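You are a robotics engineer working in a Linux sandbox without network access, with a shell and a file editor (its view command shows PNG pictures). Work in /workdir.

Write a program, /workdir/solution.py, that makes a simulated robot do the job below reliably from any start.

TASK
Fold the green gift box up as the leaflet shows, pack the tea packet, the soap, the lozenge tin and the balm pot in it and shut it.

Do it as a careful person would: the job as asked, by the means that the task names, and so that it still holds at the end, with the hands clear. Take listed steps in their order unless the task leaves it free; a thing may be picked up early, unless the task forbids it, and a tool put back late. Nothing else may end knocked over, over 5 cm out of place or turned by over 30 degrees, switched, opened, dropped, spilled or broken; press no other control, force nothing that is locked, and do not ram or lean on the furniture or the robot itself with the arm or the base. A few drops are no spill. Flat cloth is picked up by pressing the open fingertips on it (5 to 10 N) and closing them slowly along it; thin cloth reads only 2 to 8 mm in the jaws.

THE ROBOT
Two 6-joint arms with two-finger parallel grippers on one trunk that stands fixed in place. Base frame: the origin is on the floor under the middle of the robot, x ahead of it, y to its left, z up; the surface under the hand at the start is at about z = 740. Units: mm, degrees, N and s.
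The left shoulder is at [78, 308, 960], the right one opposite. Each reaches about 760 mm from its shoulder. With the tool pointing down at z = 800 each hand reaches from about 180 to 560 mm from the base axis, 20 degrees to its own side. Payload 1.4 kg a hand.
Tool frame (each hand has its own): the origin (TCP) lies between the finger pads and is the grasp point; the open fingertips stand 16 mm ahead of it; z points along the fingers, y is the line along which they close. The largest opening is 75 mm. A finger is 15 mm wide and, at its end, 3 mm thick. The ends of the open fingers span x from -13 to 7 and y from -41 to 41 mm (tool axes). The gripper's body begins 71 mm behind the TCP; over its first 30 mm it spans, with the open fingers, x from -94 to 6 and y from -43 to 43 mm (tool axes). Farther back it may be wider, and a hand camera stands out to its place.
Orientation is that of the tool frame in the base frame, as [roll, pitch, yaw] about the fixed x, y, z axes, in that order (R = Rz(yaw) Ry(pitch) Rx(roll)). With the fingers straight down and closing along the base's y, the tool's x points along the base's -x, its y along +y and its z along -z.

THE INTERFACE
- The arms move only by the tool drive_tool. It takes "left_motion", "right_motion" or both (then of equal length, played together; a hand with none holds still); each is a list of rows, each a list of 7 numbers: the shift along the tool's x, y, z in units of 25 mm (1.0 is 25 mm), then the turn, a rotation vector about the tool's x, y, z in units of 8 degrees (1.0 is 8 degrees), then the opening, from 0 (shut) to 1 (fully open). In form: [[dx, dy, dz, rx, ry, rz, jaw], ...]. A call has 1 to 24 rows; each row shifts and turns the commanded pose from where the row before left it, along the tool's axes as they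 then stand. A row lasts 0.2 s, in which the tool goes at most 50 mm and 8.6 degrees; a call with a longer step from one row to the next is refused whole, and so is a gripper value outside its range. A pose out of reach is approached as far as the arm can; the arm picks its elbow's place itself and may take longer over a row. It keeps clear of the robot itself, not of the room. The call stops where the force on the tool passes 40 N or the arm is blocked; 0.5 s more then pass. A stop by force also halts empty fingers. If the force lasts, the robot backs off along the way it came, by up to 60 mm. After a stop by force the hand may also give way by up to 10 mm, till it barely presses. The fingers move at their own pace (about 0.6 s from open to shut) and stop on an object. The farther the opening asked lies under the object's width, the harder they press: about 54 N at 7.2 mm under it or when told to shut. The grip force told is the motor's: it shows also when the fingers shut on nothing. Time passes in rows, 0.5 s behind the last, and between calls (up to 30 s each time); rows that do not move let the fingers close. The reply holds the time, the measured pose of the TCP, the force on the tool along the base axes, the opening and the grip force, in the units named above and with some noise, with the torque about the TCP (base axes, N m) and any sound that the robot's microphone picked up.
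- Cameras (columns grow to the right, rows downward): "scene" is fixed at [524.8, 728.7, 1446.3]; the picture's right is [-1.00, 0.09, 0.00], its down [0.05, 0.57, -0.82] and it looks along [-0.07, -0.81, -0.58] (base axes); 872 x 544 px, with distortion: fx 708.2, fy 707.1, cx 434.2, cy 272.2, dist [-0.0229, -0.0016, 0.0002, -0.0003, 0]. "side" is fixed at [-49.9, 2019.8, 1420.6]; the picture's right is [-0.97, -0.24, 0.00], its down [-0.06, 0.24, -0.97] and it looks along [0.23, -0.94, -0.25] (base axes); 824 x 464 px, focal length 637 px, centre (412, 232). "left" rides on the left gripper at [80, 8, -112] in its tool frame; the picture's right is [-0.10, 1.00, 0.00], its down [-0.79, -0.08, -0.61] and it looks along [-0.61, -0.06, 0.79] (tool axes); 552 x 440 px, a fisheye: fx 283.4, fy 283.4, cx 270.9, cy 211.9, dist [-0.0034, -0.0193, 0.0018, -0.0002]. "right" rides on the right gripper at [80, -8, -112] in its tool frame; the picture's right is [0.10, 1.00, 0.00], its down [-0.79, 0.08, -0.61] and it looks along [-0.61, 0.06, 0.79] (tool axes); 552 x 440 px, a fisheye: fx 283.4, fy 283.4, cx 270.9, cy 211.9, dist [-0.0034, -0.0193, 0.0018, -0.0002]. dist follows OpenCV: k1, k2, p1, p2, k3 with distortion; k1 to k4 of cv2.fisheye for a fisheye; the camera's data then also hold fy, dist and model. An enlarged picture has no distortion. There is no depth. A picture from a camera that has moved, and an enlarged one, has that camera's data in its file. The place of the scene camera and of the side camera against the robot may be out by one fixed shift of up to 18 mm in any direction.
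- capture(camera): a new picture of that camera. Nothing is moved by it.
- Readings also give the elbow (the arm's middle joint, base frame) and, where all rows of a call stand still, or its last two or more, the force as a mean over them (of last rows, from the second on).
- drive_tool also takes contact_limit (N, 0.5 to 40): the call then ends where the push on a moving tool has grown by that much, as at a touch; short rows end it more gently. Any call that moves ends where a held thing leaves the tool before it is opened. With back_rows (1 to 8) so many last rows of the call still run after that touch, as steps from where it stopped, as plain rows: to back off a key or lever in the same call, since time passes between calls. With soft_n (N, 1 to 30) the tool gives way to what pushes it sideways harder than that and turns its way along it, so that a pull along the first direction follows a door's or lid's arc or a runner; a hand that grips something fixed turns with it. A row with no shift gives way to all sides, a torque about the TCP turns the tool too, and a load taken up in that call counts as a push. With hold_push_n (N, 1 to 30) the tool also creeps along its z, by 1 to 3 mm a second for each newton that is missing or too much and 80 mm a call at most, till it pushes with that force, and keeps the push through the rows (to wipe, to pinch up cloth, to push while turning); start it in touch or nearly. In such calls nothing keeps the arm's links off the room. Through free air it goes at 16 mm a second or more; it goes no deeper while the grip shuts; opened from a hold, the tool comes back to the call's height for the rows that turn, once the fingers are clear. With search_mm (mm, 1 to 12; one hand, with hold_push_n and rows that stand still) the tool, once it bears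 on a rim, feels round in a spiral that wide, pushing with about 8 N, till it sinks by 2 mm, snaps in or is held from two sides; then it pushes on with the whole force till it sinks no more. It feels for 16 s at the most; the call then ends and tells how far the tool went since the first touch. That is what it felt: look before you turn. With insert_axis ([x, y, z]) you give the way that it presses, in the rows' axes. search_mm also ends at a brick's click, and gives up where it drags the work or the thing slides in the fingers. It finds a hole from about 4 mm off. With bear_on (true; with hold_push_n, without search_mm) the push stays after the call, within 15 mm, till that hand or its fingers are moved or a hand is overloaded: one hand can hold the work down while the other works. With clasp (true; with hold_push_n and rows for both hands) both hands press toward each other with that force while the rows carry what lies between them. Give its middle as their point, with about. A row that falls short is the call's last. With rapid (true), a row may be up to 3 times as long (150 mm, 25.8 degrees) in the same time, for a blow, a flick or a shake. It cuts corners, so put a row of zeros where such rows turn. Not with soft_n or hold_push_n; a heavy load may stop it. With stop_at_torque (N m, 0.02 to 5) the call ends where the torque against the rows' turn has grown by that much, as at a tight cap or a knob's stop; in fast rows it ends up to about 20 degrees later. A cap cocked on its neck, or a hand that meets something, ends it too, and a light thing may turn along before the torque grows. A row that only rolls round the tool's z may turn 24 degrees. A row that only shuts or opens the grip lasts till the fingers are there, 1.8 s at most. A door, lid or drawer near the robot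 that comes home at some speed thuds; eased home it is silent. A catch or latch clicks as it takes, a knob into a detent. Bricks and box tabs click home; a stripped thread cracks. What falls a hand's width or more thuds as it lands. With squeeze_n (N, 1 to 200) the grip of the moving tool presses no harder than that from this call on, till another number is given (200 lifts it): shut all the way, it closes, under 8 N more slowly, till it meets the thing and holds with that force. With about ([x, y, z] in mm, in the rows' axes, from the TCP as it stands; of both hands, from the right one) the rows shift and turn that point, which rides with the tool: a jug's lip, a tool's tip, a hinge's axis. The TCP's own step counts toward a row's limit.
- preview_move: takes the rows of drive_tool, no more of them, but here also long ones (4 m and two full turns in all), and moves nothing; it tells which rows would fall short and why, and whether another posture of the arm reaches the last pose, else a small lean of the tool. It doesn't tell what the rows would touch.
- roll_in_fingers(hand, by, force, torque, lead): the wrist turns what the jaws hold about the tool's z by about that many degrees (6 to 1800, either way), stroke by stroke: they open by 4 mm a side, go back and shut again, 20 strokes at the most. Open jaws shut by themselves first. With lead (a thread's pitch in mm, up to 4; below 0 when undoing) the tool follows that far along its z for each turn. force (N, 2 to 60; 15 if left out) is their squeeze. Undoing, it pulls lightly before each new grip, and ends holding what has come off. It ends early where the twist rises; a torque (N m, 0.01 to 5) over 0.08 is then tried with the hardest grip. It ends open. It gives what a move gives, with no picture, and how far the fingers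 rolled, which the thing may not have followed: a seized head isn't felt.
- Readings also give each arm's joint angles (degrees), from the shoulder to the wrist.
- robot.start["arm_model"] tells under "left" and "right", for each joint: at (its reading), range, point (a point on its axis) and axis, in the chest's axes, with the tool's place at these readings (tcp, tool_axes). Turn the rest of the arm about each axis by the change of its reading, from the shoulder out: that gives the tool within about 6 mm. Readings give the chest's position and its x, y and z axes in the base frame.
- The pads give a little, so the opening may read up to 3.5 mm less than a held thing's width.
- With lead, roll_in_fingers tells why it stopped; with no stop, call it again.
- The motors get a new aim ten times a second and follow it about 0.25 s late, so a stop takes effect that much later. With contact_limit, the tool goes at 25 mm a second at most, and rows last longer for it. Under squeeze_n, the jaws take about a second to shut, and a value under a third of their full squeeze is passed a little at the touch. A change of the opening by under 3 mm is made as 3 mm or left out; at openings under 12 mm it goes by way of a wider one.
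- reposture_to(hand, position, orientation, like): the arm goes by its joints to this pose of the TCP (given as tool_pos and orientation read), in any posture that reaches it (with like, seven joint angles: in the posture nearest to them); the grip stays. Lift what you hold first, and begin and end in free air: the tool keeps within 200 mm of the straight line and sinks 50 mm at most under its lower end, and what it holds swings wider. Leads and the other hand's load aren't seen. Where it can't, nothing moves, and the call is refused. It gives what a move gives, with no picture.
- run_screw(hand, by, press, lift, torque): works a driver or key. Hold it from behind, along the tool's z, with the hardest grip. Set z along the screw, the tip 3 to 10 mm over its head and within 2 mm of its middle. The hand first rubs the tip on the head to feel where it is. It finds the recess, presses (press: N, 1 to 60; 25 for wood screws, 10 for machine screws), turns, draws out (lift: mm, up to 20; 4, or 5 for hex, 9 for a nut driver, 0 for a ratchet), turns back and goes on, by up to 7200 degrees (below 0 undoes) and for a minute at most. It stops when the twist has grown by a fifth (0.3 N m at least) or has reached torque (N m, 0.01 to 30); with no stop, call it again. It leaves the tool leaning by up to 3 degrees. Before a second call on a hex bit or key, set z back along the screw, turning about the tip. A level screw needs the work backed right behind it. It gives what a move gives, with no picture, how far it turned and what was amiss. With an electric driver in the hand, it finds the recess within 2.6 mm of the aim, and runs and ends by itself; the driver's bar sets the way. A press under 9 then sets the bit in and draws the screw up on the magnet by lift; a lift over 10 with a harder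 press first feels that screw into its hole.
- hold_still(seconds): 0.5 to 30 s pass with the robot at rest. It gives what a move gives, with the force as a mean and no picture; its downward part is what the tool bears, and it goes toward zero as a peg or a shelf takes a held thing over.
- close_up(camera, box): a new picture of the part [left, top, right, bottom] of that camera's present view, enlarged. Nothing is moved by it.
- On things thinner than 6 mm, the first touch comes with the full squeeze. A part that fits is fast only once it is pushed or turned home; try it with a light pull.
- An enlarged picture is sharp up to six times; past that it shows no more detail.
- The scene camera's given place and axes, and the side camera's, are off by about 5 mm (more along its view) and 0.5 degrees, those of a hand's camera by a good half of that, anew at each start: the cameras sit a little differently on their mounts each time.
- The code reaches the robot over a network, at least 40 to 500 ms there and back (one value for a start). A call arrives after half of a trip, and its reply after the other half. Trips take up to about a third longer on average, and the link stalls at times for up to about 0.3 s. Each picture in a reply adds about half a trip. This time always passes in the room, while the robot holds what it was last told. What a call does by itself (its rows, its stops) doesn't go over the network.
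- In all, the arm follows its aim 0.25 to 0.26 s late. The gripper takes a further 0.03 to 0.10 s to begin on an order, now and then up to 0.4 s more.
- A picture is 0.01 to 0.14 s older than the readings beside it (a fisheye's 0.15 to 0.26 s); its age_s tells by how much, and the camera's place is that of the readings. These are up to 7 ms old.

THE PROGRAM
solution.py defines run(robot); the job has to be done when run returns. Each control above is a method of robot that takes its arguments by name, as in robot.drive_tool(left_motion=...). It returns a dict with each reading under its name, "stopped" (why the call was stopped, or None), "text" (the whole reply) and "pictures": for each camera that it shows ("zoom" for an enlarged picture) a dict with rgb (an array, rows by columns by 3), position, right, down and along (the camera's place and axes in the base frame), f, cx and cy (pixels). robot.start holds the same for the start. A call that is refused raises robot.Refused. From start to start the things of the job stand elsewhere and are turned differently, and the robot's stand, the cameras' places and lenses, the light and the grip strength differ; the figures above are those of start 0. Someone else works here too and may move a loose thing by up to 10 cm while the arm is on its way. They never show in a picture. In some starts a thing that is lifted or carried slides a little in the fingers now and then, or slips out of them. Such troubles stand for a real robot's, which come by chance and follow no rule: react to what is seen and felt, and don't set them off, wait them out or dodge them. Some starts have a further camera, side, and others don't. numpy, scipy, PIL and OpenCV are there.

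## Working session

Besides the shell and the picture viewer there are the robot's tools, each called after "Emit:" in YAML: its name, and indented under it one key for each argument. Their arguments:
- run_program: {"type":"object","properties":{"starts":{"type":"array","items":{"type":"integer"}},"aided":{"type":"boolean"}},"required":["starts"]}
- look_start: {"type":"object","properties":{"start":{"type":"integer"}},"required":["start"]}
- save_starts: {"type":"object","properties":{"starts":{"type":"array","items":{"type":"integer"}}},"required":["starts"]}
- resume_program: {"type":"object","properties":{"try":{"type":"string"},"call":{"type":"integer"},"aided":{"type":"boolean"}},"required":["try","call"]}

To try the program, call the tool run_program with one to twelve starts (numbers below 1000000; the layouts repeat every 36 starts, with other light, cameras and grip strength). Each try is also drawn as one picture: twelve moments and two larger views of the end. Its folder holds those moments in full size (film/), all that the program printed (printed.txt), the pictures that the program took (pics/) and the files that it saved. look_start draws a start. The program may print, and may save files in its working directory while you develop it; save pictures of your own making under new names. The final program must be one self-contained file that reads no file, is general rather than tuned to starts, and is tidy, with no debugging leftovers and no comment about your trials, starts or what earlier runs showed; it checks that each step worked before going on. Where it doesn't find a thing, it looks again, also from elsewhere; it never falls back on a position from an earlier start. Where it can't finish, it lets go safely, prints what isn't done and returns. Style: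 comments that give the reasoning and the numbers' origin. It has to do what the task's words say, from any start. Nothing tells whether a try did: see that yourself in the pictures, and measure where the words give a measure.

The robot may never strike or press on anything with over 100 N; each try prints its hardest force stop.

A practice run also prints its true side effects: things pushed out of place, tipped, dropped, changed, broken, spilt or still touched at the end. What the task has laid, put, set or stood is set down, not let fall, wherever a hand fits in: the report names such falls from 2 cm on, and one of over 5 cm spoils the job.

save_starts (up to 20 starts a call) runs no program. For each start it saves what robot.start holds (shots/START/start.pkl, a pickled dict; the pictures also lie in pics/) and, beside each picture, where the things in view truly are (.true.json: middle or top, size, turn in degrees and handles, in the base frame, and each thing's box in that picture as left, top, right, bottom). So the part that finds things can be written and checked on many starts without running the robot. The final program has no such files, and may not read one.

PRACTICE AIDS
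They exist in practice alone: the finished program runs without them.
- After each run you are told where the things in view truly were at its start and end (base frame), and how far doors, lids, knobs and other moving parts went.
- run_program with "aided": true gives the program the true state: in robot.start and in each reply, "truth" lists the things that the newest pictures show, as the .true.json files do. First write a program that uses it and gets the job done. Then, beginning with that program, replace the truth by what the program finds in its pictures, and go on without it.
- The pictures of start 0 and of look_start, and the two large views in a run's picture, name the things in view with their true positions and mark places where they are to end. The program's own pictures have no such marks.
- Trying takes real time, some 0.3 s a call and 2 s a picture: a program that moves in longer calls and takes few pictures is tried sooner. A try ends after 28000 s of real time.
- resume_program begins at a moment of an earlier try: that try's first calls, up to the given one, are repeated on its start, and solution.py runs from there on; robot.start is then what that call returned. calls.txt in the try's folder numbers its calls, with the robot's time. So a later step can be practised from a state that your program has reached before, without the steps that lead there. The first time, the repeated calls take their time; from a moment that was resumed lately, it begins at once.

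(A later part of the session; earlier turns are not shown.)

Emit:
run_program:
  starts: [50,51,52,53,54,55]
  aided: true

```text
start 50: the program ran to its end; ended at 1529 s after 923 calls; force stops 5, the hardest at 44 N; side effects: none; picture: runs/069_start50/film.png
truly, at the start (base frame, mm): green gift box middle [493.0, -234.0, 741.0], turned 163.0 degrees; tea packet middle [427.0, 47.0, 758.0], turned -85.0 degrees; green gift box inside top [493.0, -235.0, 742.0], turned 163.0 degrees; soap middle [422.0, 143.0, 758.0], turned -85.0 degrees; lozenge tin middle [506.0, 147.0, 757.0], turned -85.0 degrees; balm pot middle [511.0, 51.0, 757.0], turned -87.0 degrees; green gift box right side middle [387.0, -201.0, 741.0], turned to 0.0 degrees (shut 90.0, open 0.0); green gift box right front ear middle [418.0, -104.0, 741.0], turned to -0.0 degrees (shut 90.0, open 0.0); green gift box right back ear middle [358.0, -296.0, 741.0], turned to 0.0 degrees (shut 90.0, open 0.0); green gift box front wall middle [523.0, -139.0, 741.0], turned to -0.0 degrees (shut 90.0, open 0.0); green gift box right lid wing middle [338.0, -394.0, 741.0], turned to 0.0 degrees (shut 90.0, open 0.0); green gift box back wall middle [463.0, -330.0, 741.0], turned to -0.0 degrees (shut 90.0, open 0.0); green gift box wall top middle [531.0, -113.0, 741.0], turned to -0.0 degrees (shut 90.0, open 0.0); green gift box inner wall middle [539.0, -87.0, 741.0], turned to -0.0 degrees (shut 90.0, open 0.0); green gift box lid middle [435.0, -421.0, 741.0], turned to -0.0 degrees (shut 90.0, open 0.0); goods board middle [466.0, 97.0, 744.0], turned -87.0 degrees
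truly, at the end (base frame, mm): green gift box middle [490.0, -157.0, 741.0], turned 174.0 degrees; tea packet middle [442.0, -177.0, 752.0], turned 173.0 degrees; green gift box inside top [490.0, -158.0, 742.0], turned 174.0 degrees; soap middle [532.0, -115.0, 752.0], turned 175.0 degrees; lozenge tin middle [449.0, -103.0, 751.0], turned -6.0 degrees; balm pot middle [511.0, 51.0, 757.0], turned -87.0 degrees; green gift box right back ear middle [422.0, -224.0, 765.0], turned to 87.6 degrees (shut 90.0, open 0.0); green gift box right side middle [404.0, -147.0, 766.0], turned to 89.8 degrees (shut 90.0, open 0.0); green gift box wall top middle [498.0, -84.0, 790.0], turned to 92.6 degrees (shut 90.0, open 0.0); green gift box right lid wing middle [392.0, -321.0, 818.0], turned to 100.3 degrees (shut 90.0, open 0.0); green gift box back wall middle [479.0, -253.0, 753.0], turned to 30.1 degrees (shut 90.0, open 0.0); green gift box left back ear middle [541.0, -235.0, 765.0], turned to 91.6 degrees (shut 90.0, open 0.0); green gift box lid middle [470.0, -336.0, 800.0], turned to -1.4 degrees (shut 90.0, open 0.0); green gift box right front ear middle [441.0, -78.0, 765.0], turned to 89.6 degrees (shut 90.0, open 0.0); green gift box inner wall middle [498.0, -88.0, 766.0], turned to 86.5 degrees (shut 90.0, open 0.0); green gift box front wall middle [498.0, -82.0, 766.0], turned to 89.4 degrees (shut 90.0, open 0.0)
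truly, parts that move: green gift box right side turns from 90 (shut) to 0 (open) degrees: 0 at the start, 0 to 138.1 on the way, 89.8 at the end; green gift box right front ear turns from 90 (shut) to 0 (open) degrees: -0 at the start, -4.7 to 158.4 on the way, 89.6 at the end; green gift box right back ear turns from 90 (shut) to 0 (open) degrees: 0 at the start, -4.7 to 159 on the way, 87.6 at the end; green gift box front wall turns from 90 (shut) to 0 (open) degrees: -0 at the start, -0.1 to 96.9 on the way, 89.4 at the end; green gift box right lid wing turns from 90 (shut) to 0 (open) degrees: 0 at the start, 0 to 171.7 on the way, 100.3 at the end; green gift box back wall turns from 90 (shut) to 0 (open) degrees: -0 at the start, -0.6 to 76.2 on the way, 30.1 at the end; green gift box wall top turns from 90 (shut) to 0 (open) degrees: -0 at the start, -0 to 100.5 on the way, 92.6 at the end; green gift box inner wall turns from 90 (shut) to 0 (open) degrees: -0 at the start, -0 to 108.8 on the way, 86.5 at the end

start 51: the program ran to its end; ended at 1089 s after 744 calls; force stops 2, the hardest at 40 N; side effects: none; picture: runs/069_start51/film.png
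truly, at the start (base frame, mm): green gift box middle [417.0, -201.0, 741.0], turned 164.0 degrees; tea packet middle [387.0, 77.0, 758.0], turned -92.0 degrees; green gift box inside top [416.0, -203.0, 742.0], turned 164.0 degrees; soap middle [394.0, 173.0, 758.0], turned -92.0 degrees; lozenge tin middle [478.0, 166.0, 757.0], turned -92.0 degrees; balm pot middle [471.0, 71.0, 757.0], turned -94.0 degrees; goods board middle [433.0, 122.0, 744.0], turned -94.0 degrees; green gift box right side middle [311.0, -171.0, 741.0], turned to -0.0 degrees (shut 90.0, open 0.0); green gift box right front ear middle [339.0, -73.0, 741.0], turned to -0.0 degrees (shut 90.0, open 0.0); green gift box right back ear middle [283.0, -266.0, 741.0], turned to 0.0 degrees (shut 90.0, open 0.0); green gift box front wall middle [445.0, -105.0, 741.0], turned to -0.0 degrees (shut 90.0, open 0.0); green gift box back wall middle [389.0, -297.0, 741.0], turned to -0.0 degrees (shut 90.0, open 0.0); green gift box wall top middle [452.0, -79.0, 741.0], turned to -0.0 degrees (shut 90.0, open 0.0); green gift box inner wall middle [459.0, -53.0, 741.0], turned to -0.0 degrees (shut 90.0, open 0.0); green gift box right lid wing middle [265.0, -364.0, 741.0], turned to 0.0 degrees (shut 90.0, open 0.0); yellow t-shirt middle [653.0, 219.0, 774.0], its own corners (two of the hem, then the upper outer ends) [[592.0, 213.0, 742.0], [649.0, 222.0, 741.0], [691.0, 127.0, 741.0], [606.0, 287.0, 741.0]], the middle of its top edge [737.0, 209.0, 742.0], 19% lying open
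truly, at the end (base frame, mm): green gift box middle [418.0, -126.0, 741.0], turned -178.0 degrees; tea packet middle [382.0, -158.0, 752.0], turned -178.0 degrees; green gift box inside top [418.0, -128.0, 742.0], turned -178.0 degrees; soap middle [454.0, -99.0, 752.0], turned -178.0 degrees; lozenge tin middle [374.0, -100.0, 751.0], turned -177.0 degrees; balm pot middle [455.0, -159.0, 752.0], turned -121.0 degrees; green gift box right back ear middle [361.0, -202.0, 765.0], turned to 89.4 degrees (shut 90.0, open 0.0); green gift box back wall middle [421.0, -203.0, 766.0], turned to 87.6 degrees (shut 90.0, open 0.0); goods board middle [433.0, 122.0, 744.0], turned -94.0 degrees; green gift box right lid wing middle [339.0, -133.0, 769.0], turned to 100.2 degrees (shut 90.0, open 0.0); green gift box left back ear middle [480.0, -197.0, 766.0], turned to 89.8 degrees (shut 90.0, open 0.0); green gift box right side middle [332.0, -130.0, 766.0], turned to 89.8 degrees (shut 90.0, open 0.0); green gift box lid middle [418.0, -133.0, 787.0], turned to 94.3 degrees (shut 90.0, open 0.0); green gift box left lid wing middle [501.0, -127.0, 769.0], turned to 87.9 degrees (shut 90.0, open 0.0); yellow t-shirt middle [653.0, 219.0, 774.0], its own corners (two of the hem, then the upper outer ends) [[592.0, 213.0, 742.0], [649.0, 222.0, 741.0], [691.0, 127.0, 741.0], [606.0, 287.0, 741.0]], the middle of its top edge [737.0, 209.0, 742.0], 19% lying open; green gift box left side middle [504.0, -123.0, 766.0], turned to 89.5 degrees (shut 90.0, open 0.0)
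truly, parts that move: green gift box right side turns from 90 (shut) to 0 (open) degrees: -0 at the start, -0 to 141.9 on the way, 89.8 at the end; green gift box right front ear turns from 90 (shut) to 0 (open) degrees: -0 at the start, -12.5 to 160.1 on the way, 89.6 at the end; green gift box right back ear turns from 90 (shut) to 0 (open) degrees: 0 at the start, -12.5 to 160.3 on the way, 89.4 at the end; green gift box front wall turns from 90 (shut) to 0 (open) degrees: -0 at the start, -0.1 to 104.2 on the way, 89.5 at the end; green gift box back wall turns from 90 (shut) to 0 (open) degrees: -0 at the start, -0.9 to 90.5 on the way, 87.6 at the end; green gift box wall top turns from 90 (shut) to 0 (open) degrees: -0 at the start, -0 to 107.3 on the way, 86.1 at the end; green gift box inner wall turns from 90 (shut) to 0 (open) degrees: -0 at the start, -0 to 108.3 on the way, 94.3 at the end; green gift box right lid wing turns from 90 (shut) to 0 (open) degrees: 0 at the start, 0 to 172 on the way, 100.2 at the end

start 52: the program ran to its end; ended at 1323 s after 838 calls; force stops 0; side effects: none; picture: runs/069_start52/film.png
truly, at the start (base frame, mm): green gift box middle [469.0, -185.0, 741.0], turned -158.0 degrees; tea packet middle [438.0, 74.0, 758.0], turned -92.0 degrees; green gift box inside top [469.0, -186.0, 742.0], turned -158.0 degrees; soap middle [444.0, 170.0, 758.0], turned -92.0 degrees; lozenge tin middle [528.0, 165.0, 757.0], turned -92.0 degrees; balm pot middle [522.0, 69.0, 757.0], turned -94.0 degrees; green gift box right front ear middle [329.0, -131.0, 741.0], turned to -0.0 degrees (shut 90.0, open 0.0); green gift box right side middle [366.0, -226.0, 741.0], turned to 0.0 degrees (shut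 90.0, open 0.0); green gift box wall top middle [422.0, -67.0, 741.0], turned to -0.0 degrees (shut 90.0, open 0.0); green gift box front wall middle [432.0, -92.0, 741.0], turned to -0.0 degrees (shut 90.0, open 0.0); green gift box inner wall middle [412.0, -42.0, 741.0], turned to -0.0 degrees (shut 90.0, open 0.0); goods board middle [483.0, 119.0, 744.0], turned -94.0 degrees; green gift box right back ear middle [403.0, -318.0, 741.0], turned to 0.0 degrees (shut 90.0, open 0.0); green gift box left front ear middle [534.0, -49.0, 741.0], turned to -0.0 degrees (shut 90.0, open 0.0); green gift box back wall middle [506.0, -278.0, 741.0], turned to -0.0 degrees (shut 90.0, open 0.0); green gift box left side middle [572.0, -144.0, 741.0], turned to 0.0 degrees (shut 90.0, open 0.0)
truly, at the end (base frame, mm): green gift box middle [397.0, -132.0, 741.0], turned -179.0 degrees; tea packet middle [353.0, -159.0, 752.0], turned -179.0 degrees; green gift box inside top [397.0, -134.0, 742.0], turned -179.0 degrees; soap middle [434.0, -86.0, 752.0], turned 0.0 degrees; lozenge tin middle [354.0, -84.0, 751.0], turned 1.0 degrees; balm pot middle [548.0, 69.0, 757.0], turned -97.0 degrees; green gift box right back ear middle [338.0, -208.0, 765.0], turned to 85.3 degrees (shut 90.0, open 0.0); green gift box right side middle [310.0, -134.0, 766.0], turned to 89.6 degrees (shut 90.0, open 0.0); green gift box wall top middle [396.0, -59.0, 790.0], turned to 90.0 degrees (shut 90.0, open 0.0); green gift box back wall middle [399.0, -230.0, 752.0], turned to 26.5 degrees (shut 90.0, open 0.0); green gift box left back ear middle [458.0, -204.0, 766.0], turned to 90.3 degrees (shut 90.0, open 0.0); green gift box right lid wing middle [321.0, -313.0, 811.0], turned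 to 100.8 degrees (shut 90.0, open 0.0); green gift box inner wall middle [396.0, -63.0, 766.0], turned to 89.1 degrees (shut 90.0, open 0.0); green gift box right front ear middle [338.0, -60.0, 766.0], turned to 89.6 degrees (shut 90.0, open 0.0); green gift box front wall middle [396.0, -56.0, 766.0], turned to 89.4 degrees (shut 90.0, open 0.0); green gift box left side middle [483.0, -131.0, 766.0], turned to 89.3 degrees (shut 90.0, open 0.0)
truly, parts that move: green gift box right front ear turns from 90 (shut) to 0 (open) degrees: -0 at the start, -13.3 to 159.6 on the way, 89.6 at the end; green gift box right side turns from 90 (shut) to 0 (open) degrees: 0 at the start, 0 to 142.2 on the way, 89.6 at the end; green gift box wall top turns from 90 (shut) to 0 (open) degrees: -0 at the start, -0 to 104.8 on the way, 90 at the end; green gift box front wall turns from 90 (shut) to 0 (open) degrees: -0 at the start, -0.2 to 104 on the way, 89.4 at the end; green gift box inner wall turns from 90 (shut) to 0 (open) degrees: -0 at the start, -0 to 107.8 on the way, 89.1 at the end; green gift box right back ear turns from 90 (shut) to 0 (open) degrees: 0 at the start, -13.2 to 160 on the way, 85.3 at the end; green gift box left front ear turns from 90 (shut) to 0 (open) degrees: -0 at the start, -13.7 to 161.4 on the way, 89.6 at the end; green gift box back wall turns from 90 (shut) to 0 (open) degrees: -0 at the start, -0.2 to 74.3 on the way, 26.5 at the end

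start 53: the program ran to its end; ended at 1230 s after 717 calls; force stops 1, the hardest at 44 N; side effects: none; picture: runs/069_start53/film.png
truly, at the start (base frame, mm): green gift box middle [394.0, -249.0, 741.0], turned 165.0 degrees; tea packet middle [430.0, 21.0, 758.0], turned -86.0 degrees; green gift box inside top [394.0, -250.0, 742.0], turned 165.0 degrees; soap middle [427.0, 117.0, 758.0], turned -86.0 degrees; lozenge tin middle [511.0, 119.0, 757.0], turned -86.0 degrees; balm pot middle [514.0, 23.0, 757.0], turned -88.0 degrees; goods board middle [470.0, 70.0, 744.0], turned -88.0 degrees; green gift box right front ear middle [315.0, -121.0, 741.0], turned to -0.0 degrees (shut 90.0, open 0.0); green gift box right side middle [288.0, -219.0, 741.0], turned to -0.0 degrees (shut 90.0, open 0.0); green gift box front wall middle [421.0, -152.0, 741.0], turned to -0.0 degrees (shut 90.0, open 0.0); green gift box wall top middle [428.0, -126.0, 741.0], turned to -0.0 degrees (shut 90.0, open 0.0); green gift box inner wall middle [435.0, -101.0, 741.0], turned to -0.0 degrees (shut 90.0, open 0.0); green gift box right back ear middle [261.0, -315.0, 741.0], turned to 0.0 degrees (shut 90.0, open 0.0); green gift box back wall middle [367.0, -345.0, 741.0], turned to -0.0 degrees (shut 90.0, open 0.0); green gift box left front ear middle [528.0, -180.0, 741.0], turned to -0.0 degrees (shut 90.0, open 0.0); green gift box left side middle [501.0, -278.0, 741.0], turned to 0.0 degrees (shut 90.0, open 0.0)
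truly, at the end (base frame, mm): green gift box middle [390.0, -152.0, 741.0], turned -178.0 degrees; tea packet middle [353.0, -185.0, 752.0], turned -179.0 degrees; green gift box inside top [390.0, -154.0, 742.0], turned -178.0 degrees; soap middle [429.0, -123.0, 752.0], turned -178.0 degrees; lozenge tin middle [350.0, -125.0, 751.0], turned 2.0 degrees; balm pot middle [427.0, -185.0, 752.0], turned -128.0 degrees; green gift box right back ear middle [333.0, -227.0, 765.0], turned to 90.0 degrees (shut 90.0, open 0.0); green gift box back wall middle [392.0, -229.0, 766.0], turned to 87.8 degrees (shut 90.0, open 0.0); green gift box left back ear middle [452.0, -222.0, 765.0], turned to 91.1 degrees (shut 90.0, open 0.0); green gift box right lid wing middle [323.0, -157.0, 776.0], turned to 144.5 degrees (shut 90.0, open 0.0); green gift box right side middle [304.0, -155.0, 766.0], turned to 89.6 degrees (shut 90.0, open 0.0); green gift box lid middle [390.0, -158.0, 787.0], turned to 94.3 degrees (shut 90.0, open 0.0); green gift box left lid wing middle [469.0, -153.0, 769.0], turned to 100.9 degrees (shut 90.0, open 0.0); green gift box left side middle [476.0, -149.0, 766.0], turned to 89.7 degrees (shut 90.0, open 0.0); goods board middle [470.0, 70.0, 744.0], turned -88.0 degrees; green gift box right front ear middle [331.0, -81.0, 766.0], turned to 89.6 degrees (shut 90.0, open 0.0)
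truly, parts that move: green gift box right front ear turns from 90 (shut) to 0 (open) degrees: -0 at the start, -5 to 160.2 on the way, 89.6 at the end; green gift box right side turns from 90 (shut) to 0 (open) degrees: -0 at the start, -0 to 138.2 on the way, 89.6 at the end; green gift box front wall turns from 90 (shut) to 0 (open) degrees: -0 at the start, -0.1 to 98.4 on the way, 89.5 at the end; green gift box wall top turns from 90 (shut) to 0 (open) degrees: -0 at the start, -0 to 102.1 on the way, 82.8 at the end; green gift box inner wall turns from 90 (shut) to 0 (open) degrees: -0 at the start, -0 to 108.7 on the way, 96.3 at the end; green gift box right back ear turns from 90 (shut) to 0 (open) degrees: 0 at the start, -5 to 158.6 on the way, 90 at the end; green gift box back wall turns from 90 (shut) to 0 (open) degrees: -0 at the start, -0.8 to 90.6 on the way, 87.8 at the end; green gift box left front ear turns from 90 (shut) to 0 (open) degrees: -0 at the start, -5.1 to 160.6 on the way, 89.6 at the end

start 54: the program ran to its end; ended at 924 s after 632 calls; force stops 0; side effects: gift box is still touched; gift box inner is still touched; picture: runs/069_start54/film.png
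truly, at the start (base frame, mm): green gift box middle [368.0, -257.0, 741.0], turned 171.0 degrees; tea packet middle [430.0, 7.0, 758.0], turned -98.0 degrees; green gift box inside top [368.0, -259.0, 742.0], turned 171.0 degrees; soap middle [448.0, 101.0, 758.0], turned -98.0 degrees; lozenge tin middle [530.0, 86.0, 757.0], turned -98.0 degrees; balm pot middle [513.0, -8.0, 757.0], turned -100.0 degrees; green gift box front wall middle [384.0, -159.0, 741.0], turned to -0.0 degrees (shut 90.0, open 0.0); green gift box right side middle [259.0, -239.0, 741.0], turned to -0.0 degrees (shut 90.0, open 0.0); green gift box right front ear middle [275.0, -139.0, 741.0], turned to -0.0 degrees (shut 90.0, open 0.0); green gift box wall top middle [388.0, -132.0, 741.0], turned to -0.0 degrees (shut 90.0, open 0.0); green gift box inner wall middle [393.0, -106.0, 741.0], turned to -0.0 degrees (shut 90.0, open 0.0); green gift box back wall middle [352.0, -356.0, 741.0], turned to -0.0 degrees (shut 90.0, open 0.0); green gift box right back ear middle [243.0, -338.0, 741.0], turned to 0.0 degrees (shut 90.0, open 0.0); green gift box left side middle [477.0, -275.0, 741.0], turned to -0.0 degrees (shut 90.0, open 0.0); green gift box left front ear middle [493.0, -175.0, 741.0], turned to -0.0 degrees (shut 90.0, open 0.0); green gift box left back ear middle [461.0, -373.0, 741.0], turned to 0.0 degrees (shut 90.0, open 0.0)
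truly, at the end (base frame, mm): green gift box middle [349.0, -259.0, 741.0], turned 175.0 degrees; tea packet middle [430.0, 7.0, 758.0], turned -98.0 degrees; green gift box inside top [349.0, -260.0, 742.0], turned 175.0 degrees; soap middle [448.0, 101.0, 758.0], turned -98.0 degrees; lozenge tin middle [530.0, 86.0, 757.0], turned -98.0 degrees; balm pot middle [513.0, -8.0, 757.0], turned -100.0 degrees; green gift box front wall middle [356.0, -183.0, 766.0], turned to 88.5 degrees (shut 90.0, open 0.0); green gift box right front ear middle [298.0, -181.0, 766.0], turned to 89.5 degrees (shut 90.0, open 0.0); green gift box inner wall middle [355.0, -196.0, 768.0], turned to 81.1 degrees (shut 90.0, open 0.0); green gift box wall top middle [356.0, -185.0, 790.0], turned to 80.2 degrees (shut 90.0, open 0.0); green gift box left front ear middle [413.0, -191.0, 766.0], turned to 89.5 degrees (shut 90.0, open 0.0); green gift box right side middle [263.0, -252.0, 766.0], turned to 88.6 degrees (shut 90.0, open 0.0); green gift box left side middle [436.0, -266.0, 766.0], turned to 88.6 degrees (shut 90.0, open 0.0); green gift box right back ear middle [283.0, -325.0, 766.0], turned to 93.6 degrees (shut 90.0, open 0.0); green gift box left back ear middle [403.0, -336.0, 766.0], turned to 90.4 degrees (shut 90.0, open 0.0); green gift box back wall middle [341.0, -359.0, 741.0], turned to 0.0 degrees (shut 90.0, open 0.0)
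truly, parts that move: green gift box front wall turns from 90 (shut) to 0 (open) degrees: -0 at the start, -2.2 to 90.8 on the way, 88.5 at the end; green gift box right side turns from 90 (shut) to 0 (open) degrees: -0 at the start, -0 to 142.9 on the way, 88.6 at the end; green gift box right front ear turns from 90 (shut) to 0 (open) degrees: -0 at the start, -14.8 to 159.3 on the way, 89.5 at the end; green gift box wall top turns from 90 (shut) to 0 (open) degrees: -0 at the start, -0 to 104.5 on the way, 80.2 at the end; green gift box inner wall turns from 90 (shut) to 0 (open) degrees: -0 at the start, -0.1 to 104.8 on the way, 81.1 at the end; green gift box back wall turns from 90 (shut) to 0 (open) degrees: -0 at the start, -0.7 to 0.4 on the way, 0 at the end; green gift box right back ear turns from 90 (shut) to 0 (open) degrees: 0 at the start, -14.8 to 160.4 on the way, 93.6 at the end; green gift box left side turns from 90 (shut) to 0 (open) degrees: -0 at the start, -0 to 140 on the way, 88.6 at the end

start 55: the program ran to its end; ended at 1219 s after 733 calls; force stops 2, the hardest at 45 N; side effects: none; picture: runs/069_start55/film.png
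truly, at the start (base frame, mm): green gift box middle [394.0, -259.0, 741.0], turned 142.0 degrees; tea packet middle [450.0, -5.0, 758.0], turned -98.0 degrees; green gift box inside top [393.0, -261.0, 742.0], turned 142.0 degrees; soap middle [467.0, 90.0, 758.0], turned -98.0 degrees; lozenge tin middle [550.0, 75.0, 757.0], turned -98.0 degrees; balm pot middle [533.0, -19.0, 757.0], turned -100.0 degrees; green gift box right side middle [307.0, -191.0, 741.0], turned to -0.0 degrees (shut 90.0, open 0.0); green gift box right back ear middle [246.0, -269.0, 741.0], turned to 0.0 degrees (shut 90.0, open 0.0); green gift box back wall middle [332.0, -338.0, 741.0], turned to -0.0 degrees (shut 90.0, open 0.0); green gift box right front ear middle [371.0, -111.0, 741.0], turned to -0.0 degrees (shut 90.0, open 0.0); green gift box front wall middle [456.0, -181.0, 741.0], turned to -0.0 degrees (shut 90.0, open 0.0); green gift box wall top middle [473.0, -160.0, 741.0], turned to -0.0 degrees (shut 90.0, open 0.0); green gift box right lid wing middle [191.0, -352.0, 741.0], turned to 0.0 degrees (shut 90.0, open 0.0); green gift box inner wall middle [490.0, -139.0, 741.0], turned to -0.0 degrees (shut 90.0, open 0.0); green gift box left side middle [481.0, -328.0, 741.0], turned to -0.0 degrees (shut 90.0, open 0.0); green gift box lid middle [272.0, -413.0, 741.0], turned to -0.0 degrees (shut 90.0, open 0.0)
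truly, at the end (base frame, mm): green gift box middle [394.0, -151.0, 741.0], turned 178.0 degrees; tea packet middle [353.0, -181.0, 752.0], turned 178.0 degrees; green gift box inside top [394.0, -153.0, 742.0], turned 178.0 degrees; soap middle [432.0, -128.0, 752.0], turned 178.0 degrees; lozenge tin middle [360.0, -123.0, 751.0], turned -2.0 degrees; balm pot middle [427.0, -186.0, 752.0], turned -135.0 degrees; green gift box right back ear middle [332.0, -222.0, 766.0], turned to 90.3 degrees (shut 90.0, open 0.0); green gift box back wall middle [391.0, -228.0, 766.0], turned to 87.7 degrees (shut 90.0, open 0.0); green gift box left back ear middle [451.0, -226.0, 765.0], turned to 89.6 degrees (shut 90.0, open 0.0); green gift box lid middle [394.0, -157.0, 787.0], turned to 94.5 degrees (shut 90.0, open 0.0); green gift box right lid wing middle [315.0, -152.0, 768.0], turned to 101.0 degrees (shut 90.0, open 0.0); green gift box right side middle [308.0, -148.0, 766.0], turned to 89.6 degrees (shut 90.0, open 0.0); green gift box left lid wing middle [473.0, -158.0, 768.0], turned to 101.1 degrees (shut 90.0, open 0.0); green gift box left side middle [480.0, -154.0, 766.0], turned to 89.9 degrees (shut 90.0, open 0.0); green gift box wall top middle [397.0, -78.0, 790.0], turned to 83.5 degrees (shut 90.0, open 0.0); green gift box right front ear middle [340.0, -76.0, 766.0], turned to 89.6 degrees (shut 90.0, open 0.0)
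truly, parts that move: green gift box right side turns from 90 (shut) to 0 (open) degrees: -0 at the start, -0 to 145.7 on the way, 89.6 at the end; green gift box right back ear turns from 90 (shut) to 0 (open) degrees: 0 at the start, -16.9 to 161.5 on the way, 90.3 at the end; green gift box back wall turns from 90 (shut) to 0 (open) degrees: -0 at the start, -1.2 to 90.5 on the way, 87.7 at the end; green gift box right front ear turns from 90 (shut) to 0 (open) degrees: -0 at the start, -16.4 to 161.4 on the way, 89.6 at the end; green gift box front wall turns from 90 (shut) to 0 (open) degrees: -0 at the start, -0.1 to 105.7 on the way, 89.5 at the end; green gift box wall top turns from 90 (shut) to 0 (open) degrees: -0 at the start, -0 to 104.3 on the way, 83.5 at the end; green gift box right lid wing turns from 90 (shut) to 0 (open) degrees: 0 at the start, 0 to 172 on the way, 101 at the end; green gift box inner wall turns from 90 (shut) to 0 (open) degrees: -0 at the start, -0 to 108 on the way, 95.5 at the end
```

```bash
cd /workdir/src && ./lg 069
```

```text
== 069_start50; 11 look rs 398/461 471 -236 163 PLACE [ 493.1 -234. 162.7]; 14 look l 317/319 474 -241 163 PLACE [ 493.1 -233.9 162.9]; 17 look ls 369/440 474 -241 163 PLACE [ 493.1 -233.9 162.9]; 21 look soap 380 [0.69, 0.56, 0.81, 0.37, 0.37, 0.34, 0.13, 0.19, 0.14] [-19.7 0.4] -1 ERR; 22 room 3 297 -638 634 -33; 24 look r 162/163 473 -241 163 PLACE [ 493. -234. 162.8]; 22 rs p16; 45 NOTE stopped in row 9 (right hand): at 43 N J 13 66 55 81 71 -60; 34 pinch rs !! stopped in row 9 (right hand): the force on t; >481,-228,161; 74 NOTE stopped in row 7 (right hand): at 40 N J 13 68 55 81 69 -58; 52 pinch rs !! stopped in row 7 (right hand): the force on t; >474,-239,158; 81 rs f79; 103 ls p=; 119 look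 r 163/174 468 -251 156 ERR lfe:5 PLACE [ 489. -245.2 156. ]; 117 ls p5 p24 p30 p59 f77(rs:78); >440,-226,172; 185 ls f85; 210 fold_ear rfe rfe:87; >427,-234,185; 246 look rs FAILED 0/0 411 -241 184 ERR lfe:37 PLACE [ 522. -267. 237.9]; 222 fold_ear lfe lfe:43; >453,-265,199; 248 fold_ear lfe lfe:92; 273 fold_ear rbe rbe:95; 286 fold_ear lbe lbe:93; 302 inn p10 p17; >457,-273,197; 324 inn p25 p54; 359 crease_top top:54 inn:49; >465,-295,195; 401 fro p16(rs:75)(ls:78) p28 p52(rs:80)(ls:80); 464 look rs 450/494 416 -189 184 ERR inn:-11; >433,-185,184; 471 look l 124/128 421 -188 185 ERR inn:-10 PLACE [ 440.4 -184.4 185. ]; 491 NOTE heard: click, click; 498 press_tabs fro:89 top:83 inn:96 rs:89 ls:89 lfe:90 TAB -68.9 -0.18; 452 roll_front TAB -68.9 -0.18; >467,-183,190; 534 NOTE stopped in row 10 (right hand): at 42 N J -4 64 63 81 99 -98; 509 pinch rw !! stopped in row 10 (right hand): the force on; 538 NOTE right hand row 1 (row 1: joint 4 at its end ; short by 9.0 mm and 2.0 degrees) J -5 58 62 82 97 -98; 539 NOTE right hand row 1 (row 1: joint 4 at its end ; short by 16.0 mm and 0.0 degrees) J -5 57 63 82 97 -98; 540 NOTE right hand row 1 (row 1: joint 4 at its end ; short by 9.0 mm and 0.0 degrees) J -5 55 64 82 97 -98; 539 pinch rw !! a hand fell short of its way; 549 look r 84/139 458 -187 192 ERR rw:-25 PLACE [ 475.3 -182. 192. ]; 557 NOTE stopped in row 10 (right hand): at 44 N J -4 66 59 81 99 -100; 547 pinch rw !! stopped in row 10 (right hand): the force on; 561 NOTE right hand row 1 (row 1: joint 4 at its end ; short by 9.0 mm and 3.0 degrees) J -4 59 58 81 98 -100; 562 NOTE right hand row 1 (row 1: joint 4 at its end ; short by 16.0 mm and 0.0 degrees) J -4 59 58 81 98 -100; 563 NOTE right hand row 1 (row 1: joint 4 at its end ; short by 9.0 mm and 0.0 degrees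) J -4 57 59 82 98 -99; 562 pinch rw !! a hand fell short of its way; >483,-184,190; 581 look r 73/128 466 -188 189 ERR rw:-44; 589 NOTE stopped in row 10 (right hand): at 44 N J -4 66 57 81 97 -98; 569 pinch rw !! stopped in row 10 (right hand): the force on; 592 NOTE right hand row 1 (row 1: joint 4 at its end ; short by 11.0 mm and 3.0 degrees) J -4 60 55 81 96 -99; 593 NOTE right hand row 1 (row 1: joint 4 at its end ; short by 11.0 mm and 0.0 degrees) J -4 58 56 81 96 -98; 594 NOTE right hand row 1 (row 1: joint 4 at its end ; short by 7.0 mm and 0.0 degrees) J -4 57 57 81 96 -98; 593 pinch rw !! a hand fell short of its way; >489,-173,188; 600 rw p53; 637 look rs 269/309 477 -178 189 ERR rbe:-5 PLACE [ 494.7 -174.1 189.2]; 625 rw f100; >473,-175,175; 637 lw p21 p64 f101; 689 tuc p23 p52; 716 crease_back bac:31; 731 pack tea packet rbe:88; 756 pack soap; 781 pack lozenge tin; 809 pack lozenge tin !! a finger has landed on something beside the l; 830 look rs 410/466 473 -147 172 ERR top:-10 inn:11 PLACE [ 491.1 -142. 172.1]; 834 look lozenge tin 380 [0.24, 0.13, 0.24] FAILED; 830 pack lozenge tin !! the fingers missed the lozenge tin; 858 look lozenge tin 380 [0.25, 0.12, 0.22] FAILED; 854 pack lozenge tin !! the fingers missed the lozenge tin; 879 pack lozenge tin !! the fingers missed the lozenge tin; 903 look lozenge tin 380 [0.24, 0.25, 0.23] FAILED; 899 pack lozenge tin !! the fingers missed the lozenge tin; TROUBLE it did not come right in 6 tries; end 923 1527.9 real 2497

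== 069_start51; 22 room 1 267 -582 585 8; 22 rs p22 p64 f81; >418,-206,173; 82 NOTE stopped in row 9 (right hand): at 40 N J 5 38 111 9 93 102; 61 pinch ls !! stopped in row 9 (right hand): the force on t; 89 look rs 484/647 421 -203 173 ERR ls:-10; 89 ls p23; 113 NOTE stopped in row 1 (right hand): at 40 N J 9 34 134 -28 101 102; 103 pinch ls !! stopped in row 1 (right hand): the force on t; 121 look r 145/177 399 -203 174 ERR ls:-5 lbe:-5; 119 ls p65 f82; 143 fold_ear rfe rfe:89; >382,-222,181; 158 fold_ear lfe lfe:90; 184 fold_ear rbe rbe:96; 197 fold_ear lbe lbe:91; 208 inn p10 p18 p28(rs:80) p52; 253 crease_top top:58 inn:43; 296 fro p19(rs:78)(ls:79) p32 p57(rs:75)(ls:75); >382,-217,178; 381 NOTE heard: click, click; 388 look ls 534/598 392 -213 180 ERR top:-25 inn:34 lfe:10; 389 press_tabs fro:89 top:84 inn:95 rs:89 ls:89 lbe:88 TAB -68.9 -0.28; 334 roll_front TAB -68.9 -0.28; >440,-217,180; 398 rw p27 p70 f101; 448 lw p13; >435,-215,176; 461 lw p36 p77 f101; 506 tuc p24 p60; 530 crease_back bac:32; >452,-159,167; 544 pack tea packet rbe:87; 581 pack soap; 604 pack soap; 627 pack lozenge tin !! stopped in row 9 (left hand): the held thing; 645 pack lozenge tin; 669 pack balm pot; >417,-136,182; 743 look ls 462/547 418 -122 183 ERR tuc:-17 rw:-21; 697 shut_lid top:86 lid:94 tuc:84 lw:88; end 744 1089.4 real 1894

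== 069_start52; 22 room 2 304 -577 678 -8; >458,-223,202; 22 rs p21 p30 p68 f82; >435,-241,206; 84 ls p7 p22 p36 p70 f84; >424,-266,211; 164 fold_ear rfe rfe:90; 187 fold_ear lfe lfe:91; 201 fold_ear rbe rbe:96; >408,-258,193; 214 fold_ear lbe lbe:92; 238 inn p16 p29 p52; 274 crease_top top:55 inn:49 rfe:89 rbe:94 lbe:90; 317 fro p18(rs:76)(ls:77) p31 p57; >405,-189,186; 391 NOTE heard: click, click; 398 look ls 407/482 425 -184 185 ERR top:-24 inn:33; 399 press_tabs fro:90 top:83 inn:96 rs:89 ls:89 lfe:90 TAB -68.9 -0.20; 355 roll_front TAB -68.9 -0.20; >428,-173,191; 412 rw p25 p69 f101; 463 lw p24 p67 f101; 502 tuc p26 p49; 529 crease_back bac:30; >396,-100,181; 560 look tea packet 30 [0.56, 0.48, 0.33, 0.56, 0.72, 0.27] [17.7 10.4] 0 ERR; 544 pack tea packet !! a finger has landed on something beside the t; 594 look r FAILED 0/0 409 -97 181 PLACE [ 334.2 -266.4 218.2]; 596 look rs FAILED 0/0 409 -97 181 PLACE [ 334.2 -266.4 218.2]; 576 pack tea packet !! the box is not where it was; 612 look rs FAILED 0/0 409 -97 181 PLACE [ 334.2 -266.4 218.2]; 614 look rs FAILED 0/0 409 -97 181 PLACE [ 334.2 -266.4 218.2]; 621 look rs 219/341 350 -258 218 ERR bac:-5; 628 look r 99/133 350 -258 218 ERR bac:-5 rw:-5; >402,-108,183; 621 pack tea packet rbe:85; 666 pack soap; 693 pack lozenge tin; 719 pack lozenge tin !! the lozenge tin is not between the fingers; 739 look lozenge tin 380 [0.17, 0.14, 0.13, 0.09, 0.09, 0.11] FAILED; 735 pack lozenge tin !! the fingers missed the lozenge tin; 766 look lozenge tin 380 [0.16, 0.15, 0.15, 0.09, 0.09, 0.1] FAILED; 762 pack lozenge tin !! the fingers missed the lozenge tin; 789 look lozenge tin 380 [0.17, 0.16, 0.21, 0.09, 0.09, 0.11] FAILED; 785 pack lozenge tin !! the fingers missed the lozenge tin; 815 look lozenge tin 380 [0.14, 0.14, 0.14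, 0.08, 0.07, 0.12] FAILED; 811 pack lozenge tin !! the fingers missed the lozenge tin; TROUBLE it did not come right in 6 tries; end 838 1322.4 real 2221

== 069_start53; 22 room -5 274 -591 578 1; 22 rs p22 p51 f80; >389,-257,172; 62 ls p12 p29 p66 f80; 122 fold_ear rfe rfe:89; 137 fold_ear lfe lfe:90; 150 fold_ear rbe rbe:95; 162 fold_ear lbe lbe:95; 175 inn p9 p17 p29 p52; 224 crease_top top:54 rbe:93 ls:78 lfe:81 lbe:93; 267 fro p18(rs:74)(ls:74) p34; 308 look rs 364/450 385 -309 175 ERR top:18 inn:-20; 294 fro p53(ls:72); >364,-226,179; 357 NOTE stopped in row 4 (left hand): at 44 N J 65 72 43 46 126 60; 308 roll_front !! stopped in row 4 (left hand): the force on th; 373 look l 126/133 376 -204 177 ERR inn:-10; 428 NOTE heard: click, click; 419 press_tabs fro:90 top:84 inn:95 rs:89 rfe:90 ls:89 lfe:90 lbe:94 TAB -68.9 -0.30; 364 roll_front TAB -68.9 -0.30; >405,-214,178; 431 rw p28 p76 f102; 484 lw p7 p34 p74 f101; 537 tuc p27 p58; 562 crease_back bac:32; 572 pack tea packet rbe:86; 598 pack soap; 622 pack lozenge tin; 646 pack balm pot lbe:92; >387,-162,181; 716 look ls 307/372 392 -151 182 ERR rw:-44; 673 shut_lid lid:94 tuc:86 rw:144; end 717 1229.8 real 2145

== 069_start54; 22 room -8 257 -576 536 7; >384,-233,170; 22 rs p22; >374,-283,169; 43 rs p49 p73; >363,-259,174; 78 rs f83; >349,-248,163; 103 ls p5 p16 p20; >344,-241,166; 156 ls p29(rs:81) p40; >341,-237,167; 190 ls p70; 221 look rs 363/400 316 -234 171 ERR lfe:8; 212 ls f81; >380,-254,166; 221 fold_ear rfe rs:83 rfe:88; >355,-280,171; 249 fold_ear lfe lfe:90; >370,-354,167; 275 fold_ear rbe rbe:96; 304 look r 75/95 361 -352 171 ERR rbe:-5; 302 fold_ear lbe lbe:94; 313 inn p7; >371,-354,164; 327 inn p18 p25; >375,-345,166; 361 inn p30; >373,-357,165; 388 inn p47 p52; 429 crease_top top:56; 471 fro p6;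 >370,-358,165; 485 fro p20(rs:75)(ls:74) p36(rs:77)(ls:76); >331,-245,173; 554 NOTE left hand row 6 (row 6: the arm would meet the robot's body; short by 3.0 mm and 3.0 degrees) J 65 54 66 32 111 57; 522 roll_front !! a hand fell short of its way; 582 NOTE left hand row 7 (row 7: the arm would meet the robot's body; short by 7.0 mm and 7.0 degrees) J 66 57 62 34 115 58; 561 roll_front !! a hand fell short of its way; 589 look rs 470/529 335 -254 175 ERR rfe:5; 594 look l 117/118 336 -252 175 ERR rfe:5 lbe:-6; 609 NOTE left hand row 2 (row 2: the arm would meet the robot's body; short by 12.0 mm and 2.0 degrees) J 67 61 63 32 121 58; 589 roll_front !! a hand fell short of its way; 610 NOTE left hand row 3 (row 3: the arm would meet the robot's body; short by 25.0 mm and 0.0 degrees) J 67 61 64 32 120 58; 612 NOTE left hand row 1 (row 1: the arm would meet the robot's body; short by 48.0 mm and 0.0 degrees) J 67 61 64 32 120 58; 614 NOTE right hand row 5 (row 5: the arm would meet the other arm; short by 11.0 mm and 2.0 degrees) the left forearm leant on something, up to 8 N J 0 3 112 62 89 -2; 615 NOTE right hand row 1 (row 1: the arm would meet the other arm; short by 17.0 mm and 6.0 degrees) the left forearm leant on something, up to 8 N J 0 3 113 61 87 -2; 614 roll_front !! a hand fell short of its way; 616 NOTE left hand row 3 (row 3: the arm would meet the robot's body; short by 23.0 mm and 0.0 degrees) J 66 60 64 34 121 58; 617 NOTE the left forearm leant on something, up to 17 N; 618 NOTE left hand row 1 (row 1: the arm would meet the other arm; short by 47.0 mm and 0.0 degrees) the left forearm leant on something, up to 5 N J 66 60 64 34 121 58; 619 NOTE the left forearm leant on something, up to 5 N; 620 NOTE right hand row 5 (row 5: the arm would meet the other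 arm; short by 6.0 mm and 1.0 degrees) the left forearm leant on something, up to 9 N J 0 3 112 62 88 -3; 621 NOTE right hand row 1 (row 1: the arm would meet the other arm; short by 25.0 mm and 8.0 degrees) the left forearm leant on something, up to 6 N J 1 3 112 62 88 -3; 620 roll_front !! a hand fell short of its way; 622 NOTE left hand row 3 (row 3: the arm would meet the robot's body; short by 21.0 mm and 0.0 degrees) the left forearm leant on something, up to 5 N J 66 60 65 35 121 5; 623 NOTE the left forearm leant on something, up to 16 N; 624 NOTE left hand row 1 (row 1: the arm would meet the other arm; short by 46.0 mm and 0.0 degrees) the left forearm leant on something, up to 5 N J 66 60 65 35 121 58; 625 NOTE the left forearm leant on something, up to 5 N; 626 NOTE right hand row 5 (row 5: the arm would meet the other arm; short by 9.0 mm and 2.0 degrees) the left forearm leant on something, up to 8 N J 0 2 113 62 88 -3; 627 NOTE right hand row 1 (row 1: the arm would meet the other arm; short by 23.0 mm and 7.0 degrees) the left forearm leant on something, up to 8 N J 0 2 113 61 87 -3; 626 roll_front !! a hand fell short of its way; 628 NOTE left hand row 3 (row 3: the arm would meet the robot's body; short by 19.0 mm and 0.0 degrees) J 66 60 65 35 121 58; 629 NOTE the left forearm leant on something, up to 17 N; 630 NOTE left hand row 1 (row 1: the arm would meet the other arm; short by 48.0 mm and 0.0 degrees) the left forearm leant on something, up to 6 N J 66 60 65 35 120 58; 631 NOTE the left forearm leant on something, up to 6 N; 632 NOTE right hand row 5 (row 5: the arm would meet the other arm; short by 10.0 mm and 2.0 degrees) the left forearm leant on something, up to 6 N J 0 3 112 62 87 -2; TROUBLE it did not come right in 6 tries; end 632 923.6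 real 1649

== 069_start55; 22 room -16 287 -515 620 59; 22 rs p24 p65 f84; >380,-267,150; 60 ls p20 p36 p73 f85; >403,-271,159; 114 fold_ear rfe rfe:91; >384,-286,173; 141 fold_ear lfe lfe:91; 168 fold_ear rbe rbe:97; 182 fold_ear lbe lbe:90; 195 inn p14 p27 p50; 234 crease_top top:56 inn:47 lbe:88; 275 fro p20(rs:76)(ls:76) p33 p57(rs:74)(ls:74); 323 look rs 265/288 359 -217 174 ERR fro:6 inn:-13; >367,-218,175; 329 look l 91/109 362 -215 176 ERR inn:-13 ls:-8; 350 NOTE stopped in row 5 (left hand): at 40 N J 64 62 61 36 125 52; 310 roll_front !! stopped in row 5 (left hand): the force on th; 357 look rs 374/418 365 -210 177 ERR fro:5; 381 NOTE stopped in row 2 (left hand): at 45 N J 62 56 75 24 122 52; 357 roll_front !! stopped in row 2 (left hand): the force on th; 426 NOTE heard: click, click; 433 press_tabs fro:90 top:83 inn:96 rs:89 rbe:91 ls:91 lfe:90 lbe:84 TAB -68.9 -0.18; 389 roll_front TAB -68.9 -0.18; 444 rw p4 p34 p77 f102; 487 lw p24 p66 f101; 524 tuc p27 p55; 547 crease_back lbe:89; 560 pack tea packet bac:31 rbe:84; 584 pack soap; 616 look lozenge tin 30 [0.74, 0.83, 0.48] [ -8.9 -19.2] -0 ERR; 612 pack lozenge tin; 643 pack lozenge tin; 670 pack balm pot; 732 look ls 392/415 386 -153 177 ERR tuc:-19 rw:-20; 695 shut_lid lid:94 tuc:85; end 733 1219.0 real 2165
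```

```bash
cd /workdir/src; ./l2 069.50 730 832 | cut -c1-130; ./l2 069.52 540 735 | cut -c1-130
```

```text
== 069_start50
731  look rs  360/430 472 -146 172  PLACE [ 490.2 -140.8  172.2] 
734  look tea packet 30 [0.47, 0.51, 0.19, 0.49, 0.26, 0.41] [-16.   3.] -1 ERR
745  look r  209/226 472 -146 172  PLACE [ 490.2 -140.8  172.2] 
754  look r  218/240 473 -147 172  
756  look tea packet 30 [0.69, 0.76, 0.4] [-16.8  -4.9] 0 ERR
731 pack tea packet | 490 -141 173
759  look soap 30 [0.51, 0.26, 0.37, 0.52, 0.47, 0.28] [-17.4   4.7] -0 ERR
770  look r  135/170 473 -147 172  
779  look r  154/169 472 -147 172  PLACE [ 489.6 -141.   172.8] 
781  look soap 30 [0.66, 0.7, 0.34] [-15.9  -5.7] 1 ERR
756 pack soap | 490 -141 173
785  look lozenge tin 30 [0.55, 0.76, 0.39] [-21.4 -15.3] -0 ERR
796  look l  185/232 473 -146 172  
807  look l  231/272 475 -145 172  
809  look lozenge tin 30 [0.36, 0.79, 0.32] [-16.6  -3.7] -0 ERR
781 pack lozenge tin | 490 -141 173
813  look lozenge tin 30 [0.32, 0.53, 0.37] [-18.4  -5.4] -5 ERR
809 pack lozenge tin !! a finger has landed on something beside the l
830  look rs  410/466 473 -147 172  ERR top:-10 inn:11 PLACE [ 491.1 -142.   172.1] 
830 pack lozenge tin !! the fingers missed the lozenge tin
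TROUBLE it did not come right in 6 tries
end 923 1527.9 real 2497

== 069_start52
544  look rs  375/454 445 -148 191  
546  look r  114/122 445 -148 191  
557  look rs  343/413 409 -97 181  
544 carry 408,-100,180 | 396 -100 181
560  look tea packet 30 [0.56, 0.48, 0.33, 0.56, 0.72, 0.27] [17.7 10.4] 0 ERR
544 pack tea packet !! a finger has landed on something beside the t
576  look rs  418/492 409 -97 181  
580  look tea packet 380 [0.5, 0.53, 0.34, 0.48, 0.53, 0.28, 0.14, 0.09, 0.3] [11.3  1. ] 0
584  look tea packet 30 [0.61, 0.48, 0.29] [13.3  1. ] 0
594  look r FAILED 0/0 409 -97 181  PLACE [ 334.2 -266.4  218.2] 
596  look rs FAILED 0/0 409 -97 181  PLACE [ 334.2 -266.4  218.2] 
576 pack tea packet !! the box is not where it was
612  look rs FAILED 0/0 409 -97 181  PLACE [ 334.2 -266.4  218.2] 
614  look rs FAILED 0/0 409 -97 181  PLACE [ 334.2 -266.4  218.2] 
621  look rs  219/341 350 -258 218  ERR bac:-5 
625  look tea packet 380 [0.54, 0.49, 0.34, 0.27, 0.34, 0.34, 0.11, 0.11, 0.12] [11.   1.3] 0
628  look r  99/133 350 -258 218  ERR bac:-5 rw:-5 
639  look rs  318/373 415 -106 182  
625 carry 409,-101,182 | 402 -108 183
643  look tea packet 30 [0.64, 0.5, 0.34] [13.4  0.6] -1
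655  look r  187/252 415 -106 182  
664  look r  210/251 414 -107 183  
666  look tea packet 30 [0.4, 0.49, 0.21] [11.8  3.1] -1
621 pack tea packet | 401 -110 184
670  look soap 30 [0.7, 0.34, 0.48, 0.39, 0.36, 0.35] [12.  0.] 0
681  look l  140/166 414 -107 183  
691  look l  167/176 413 -106 183  
693  look soap 30 [0.45, 0.61, 0.34] [15.6  2.6] 1
666 pack soap | 401 -109 184
696  look lozenge tin 30 [0.68, 0.76, 0.45] [12.6 -4.6] -1
708  look l  187/219 414 -106 183  
717  look l  234/262 414 -104 183  
719  look lozenge tin 30 [0.34, 0.5, 0.27] [10.9  1.1] -0
693 pack lozenge tin | 401 -108 183
723  look lozenge tin 30 [0.23, 0.5, 0.28] [10.9  0.5] -1
719 pack lozenge tin !! the lozenge tin is not between the fingers
735  look rs  411/503 412 -103 181  
735 pack lozenge tin !! the fingers missed the lozenge tin
TROUBLE it did not come right in 6 tries
end 838 1322.4 real 2221
```

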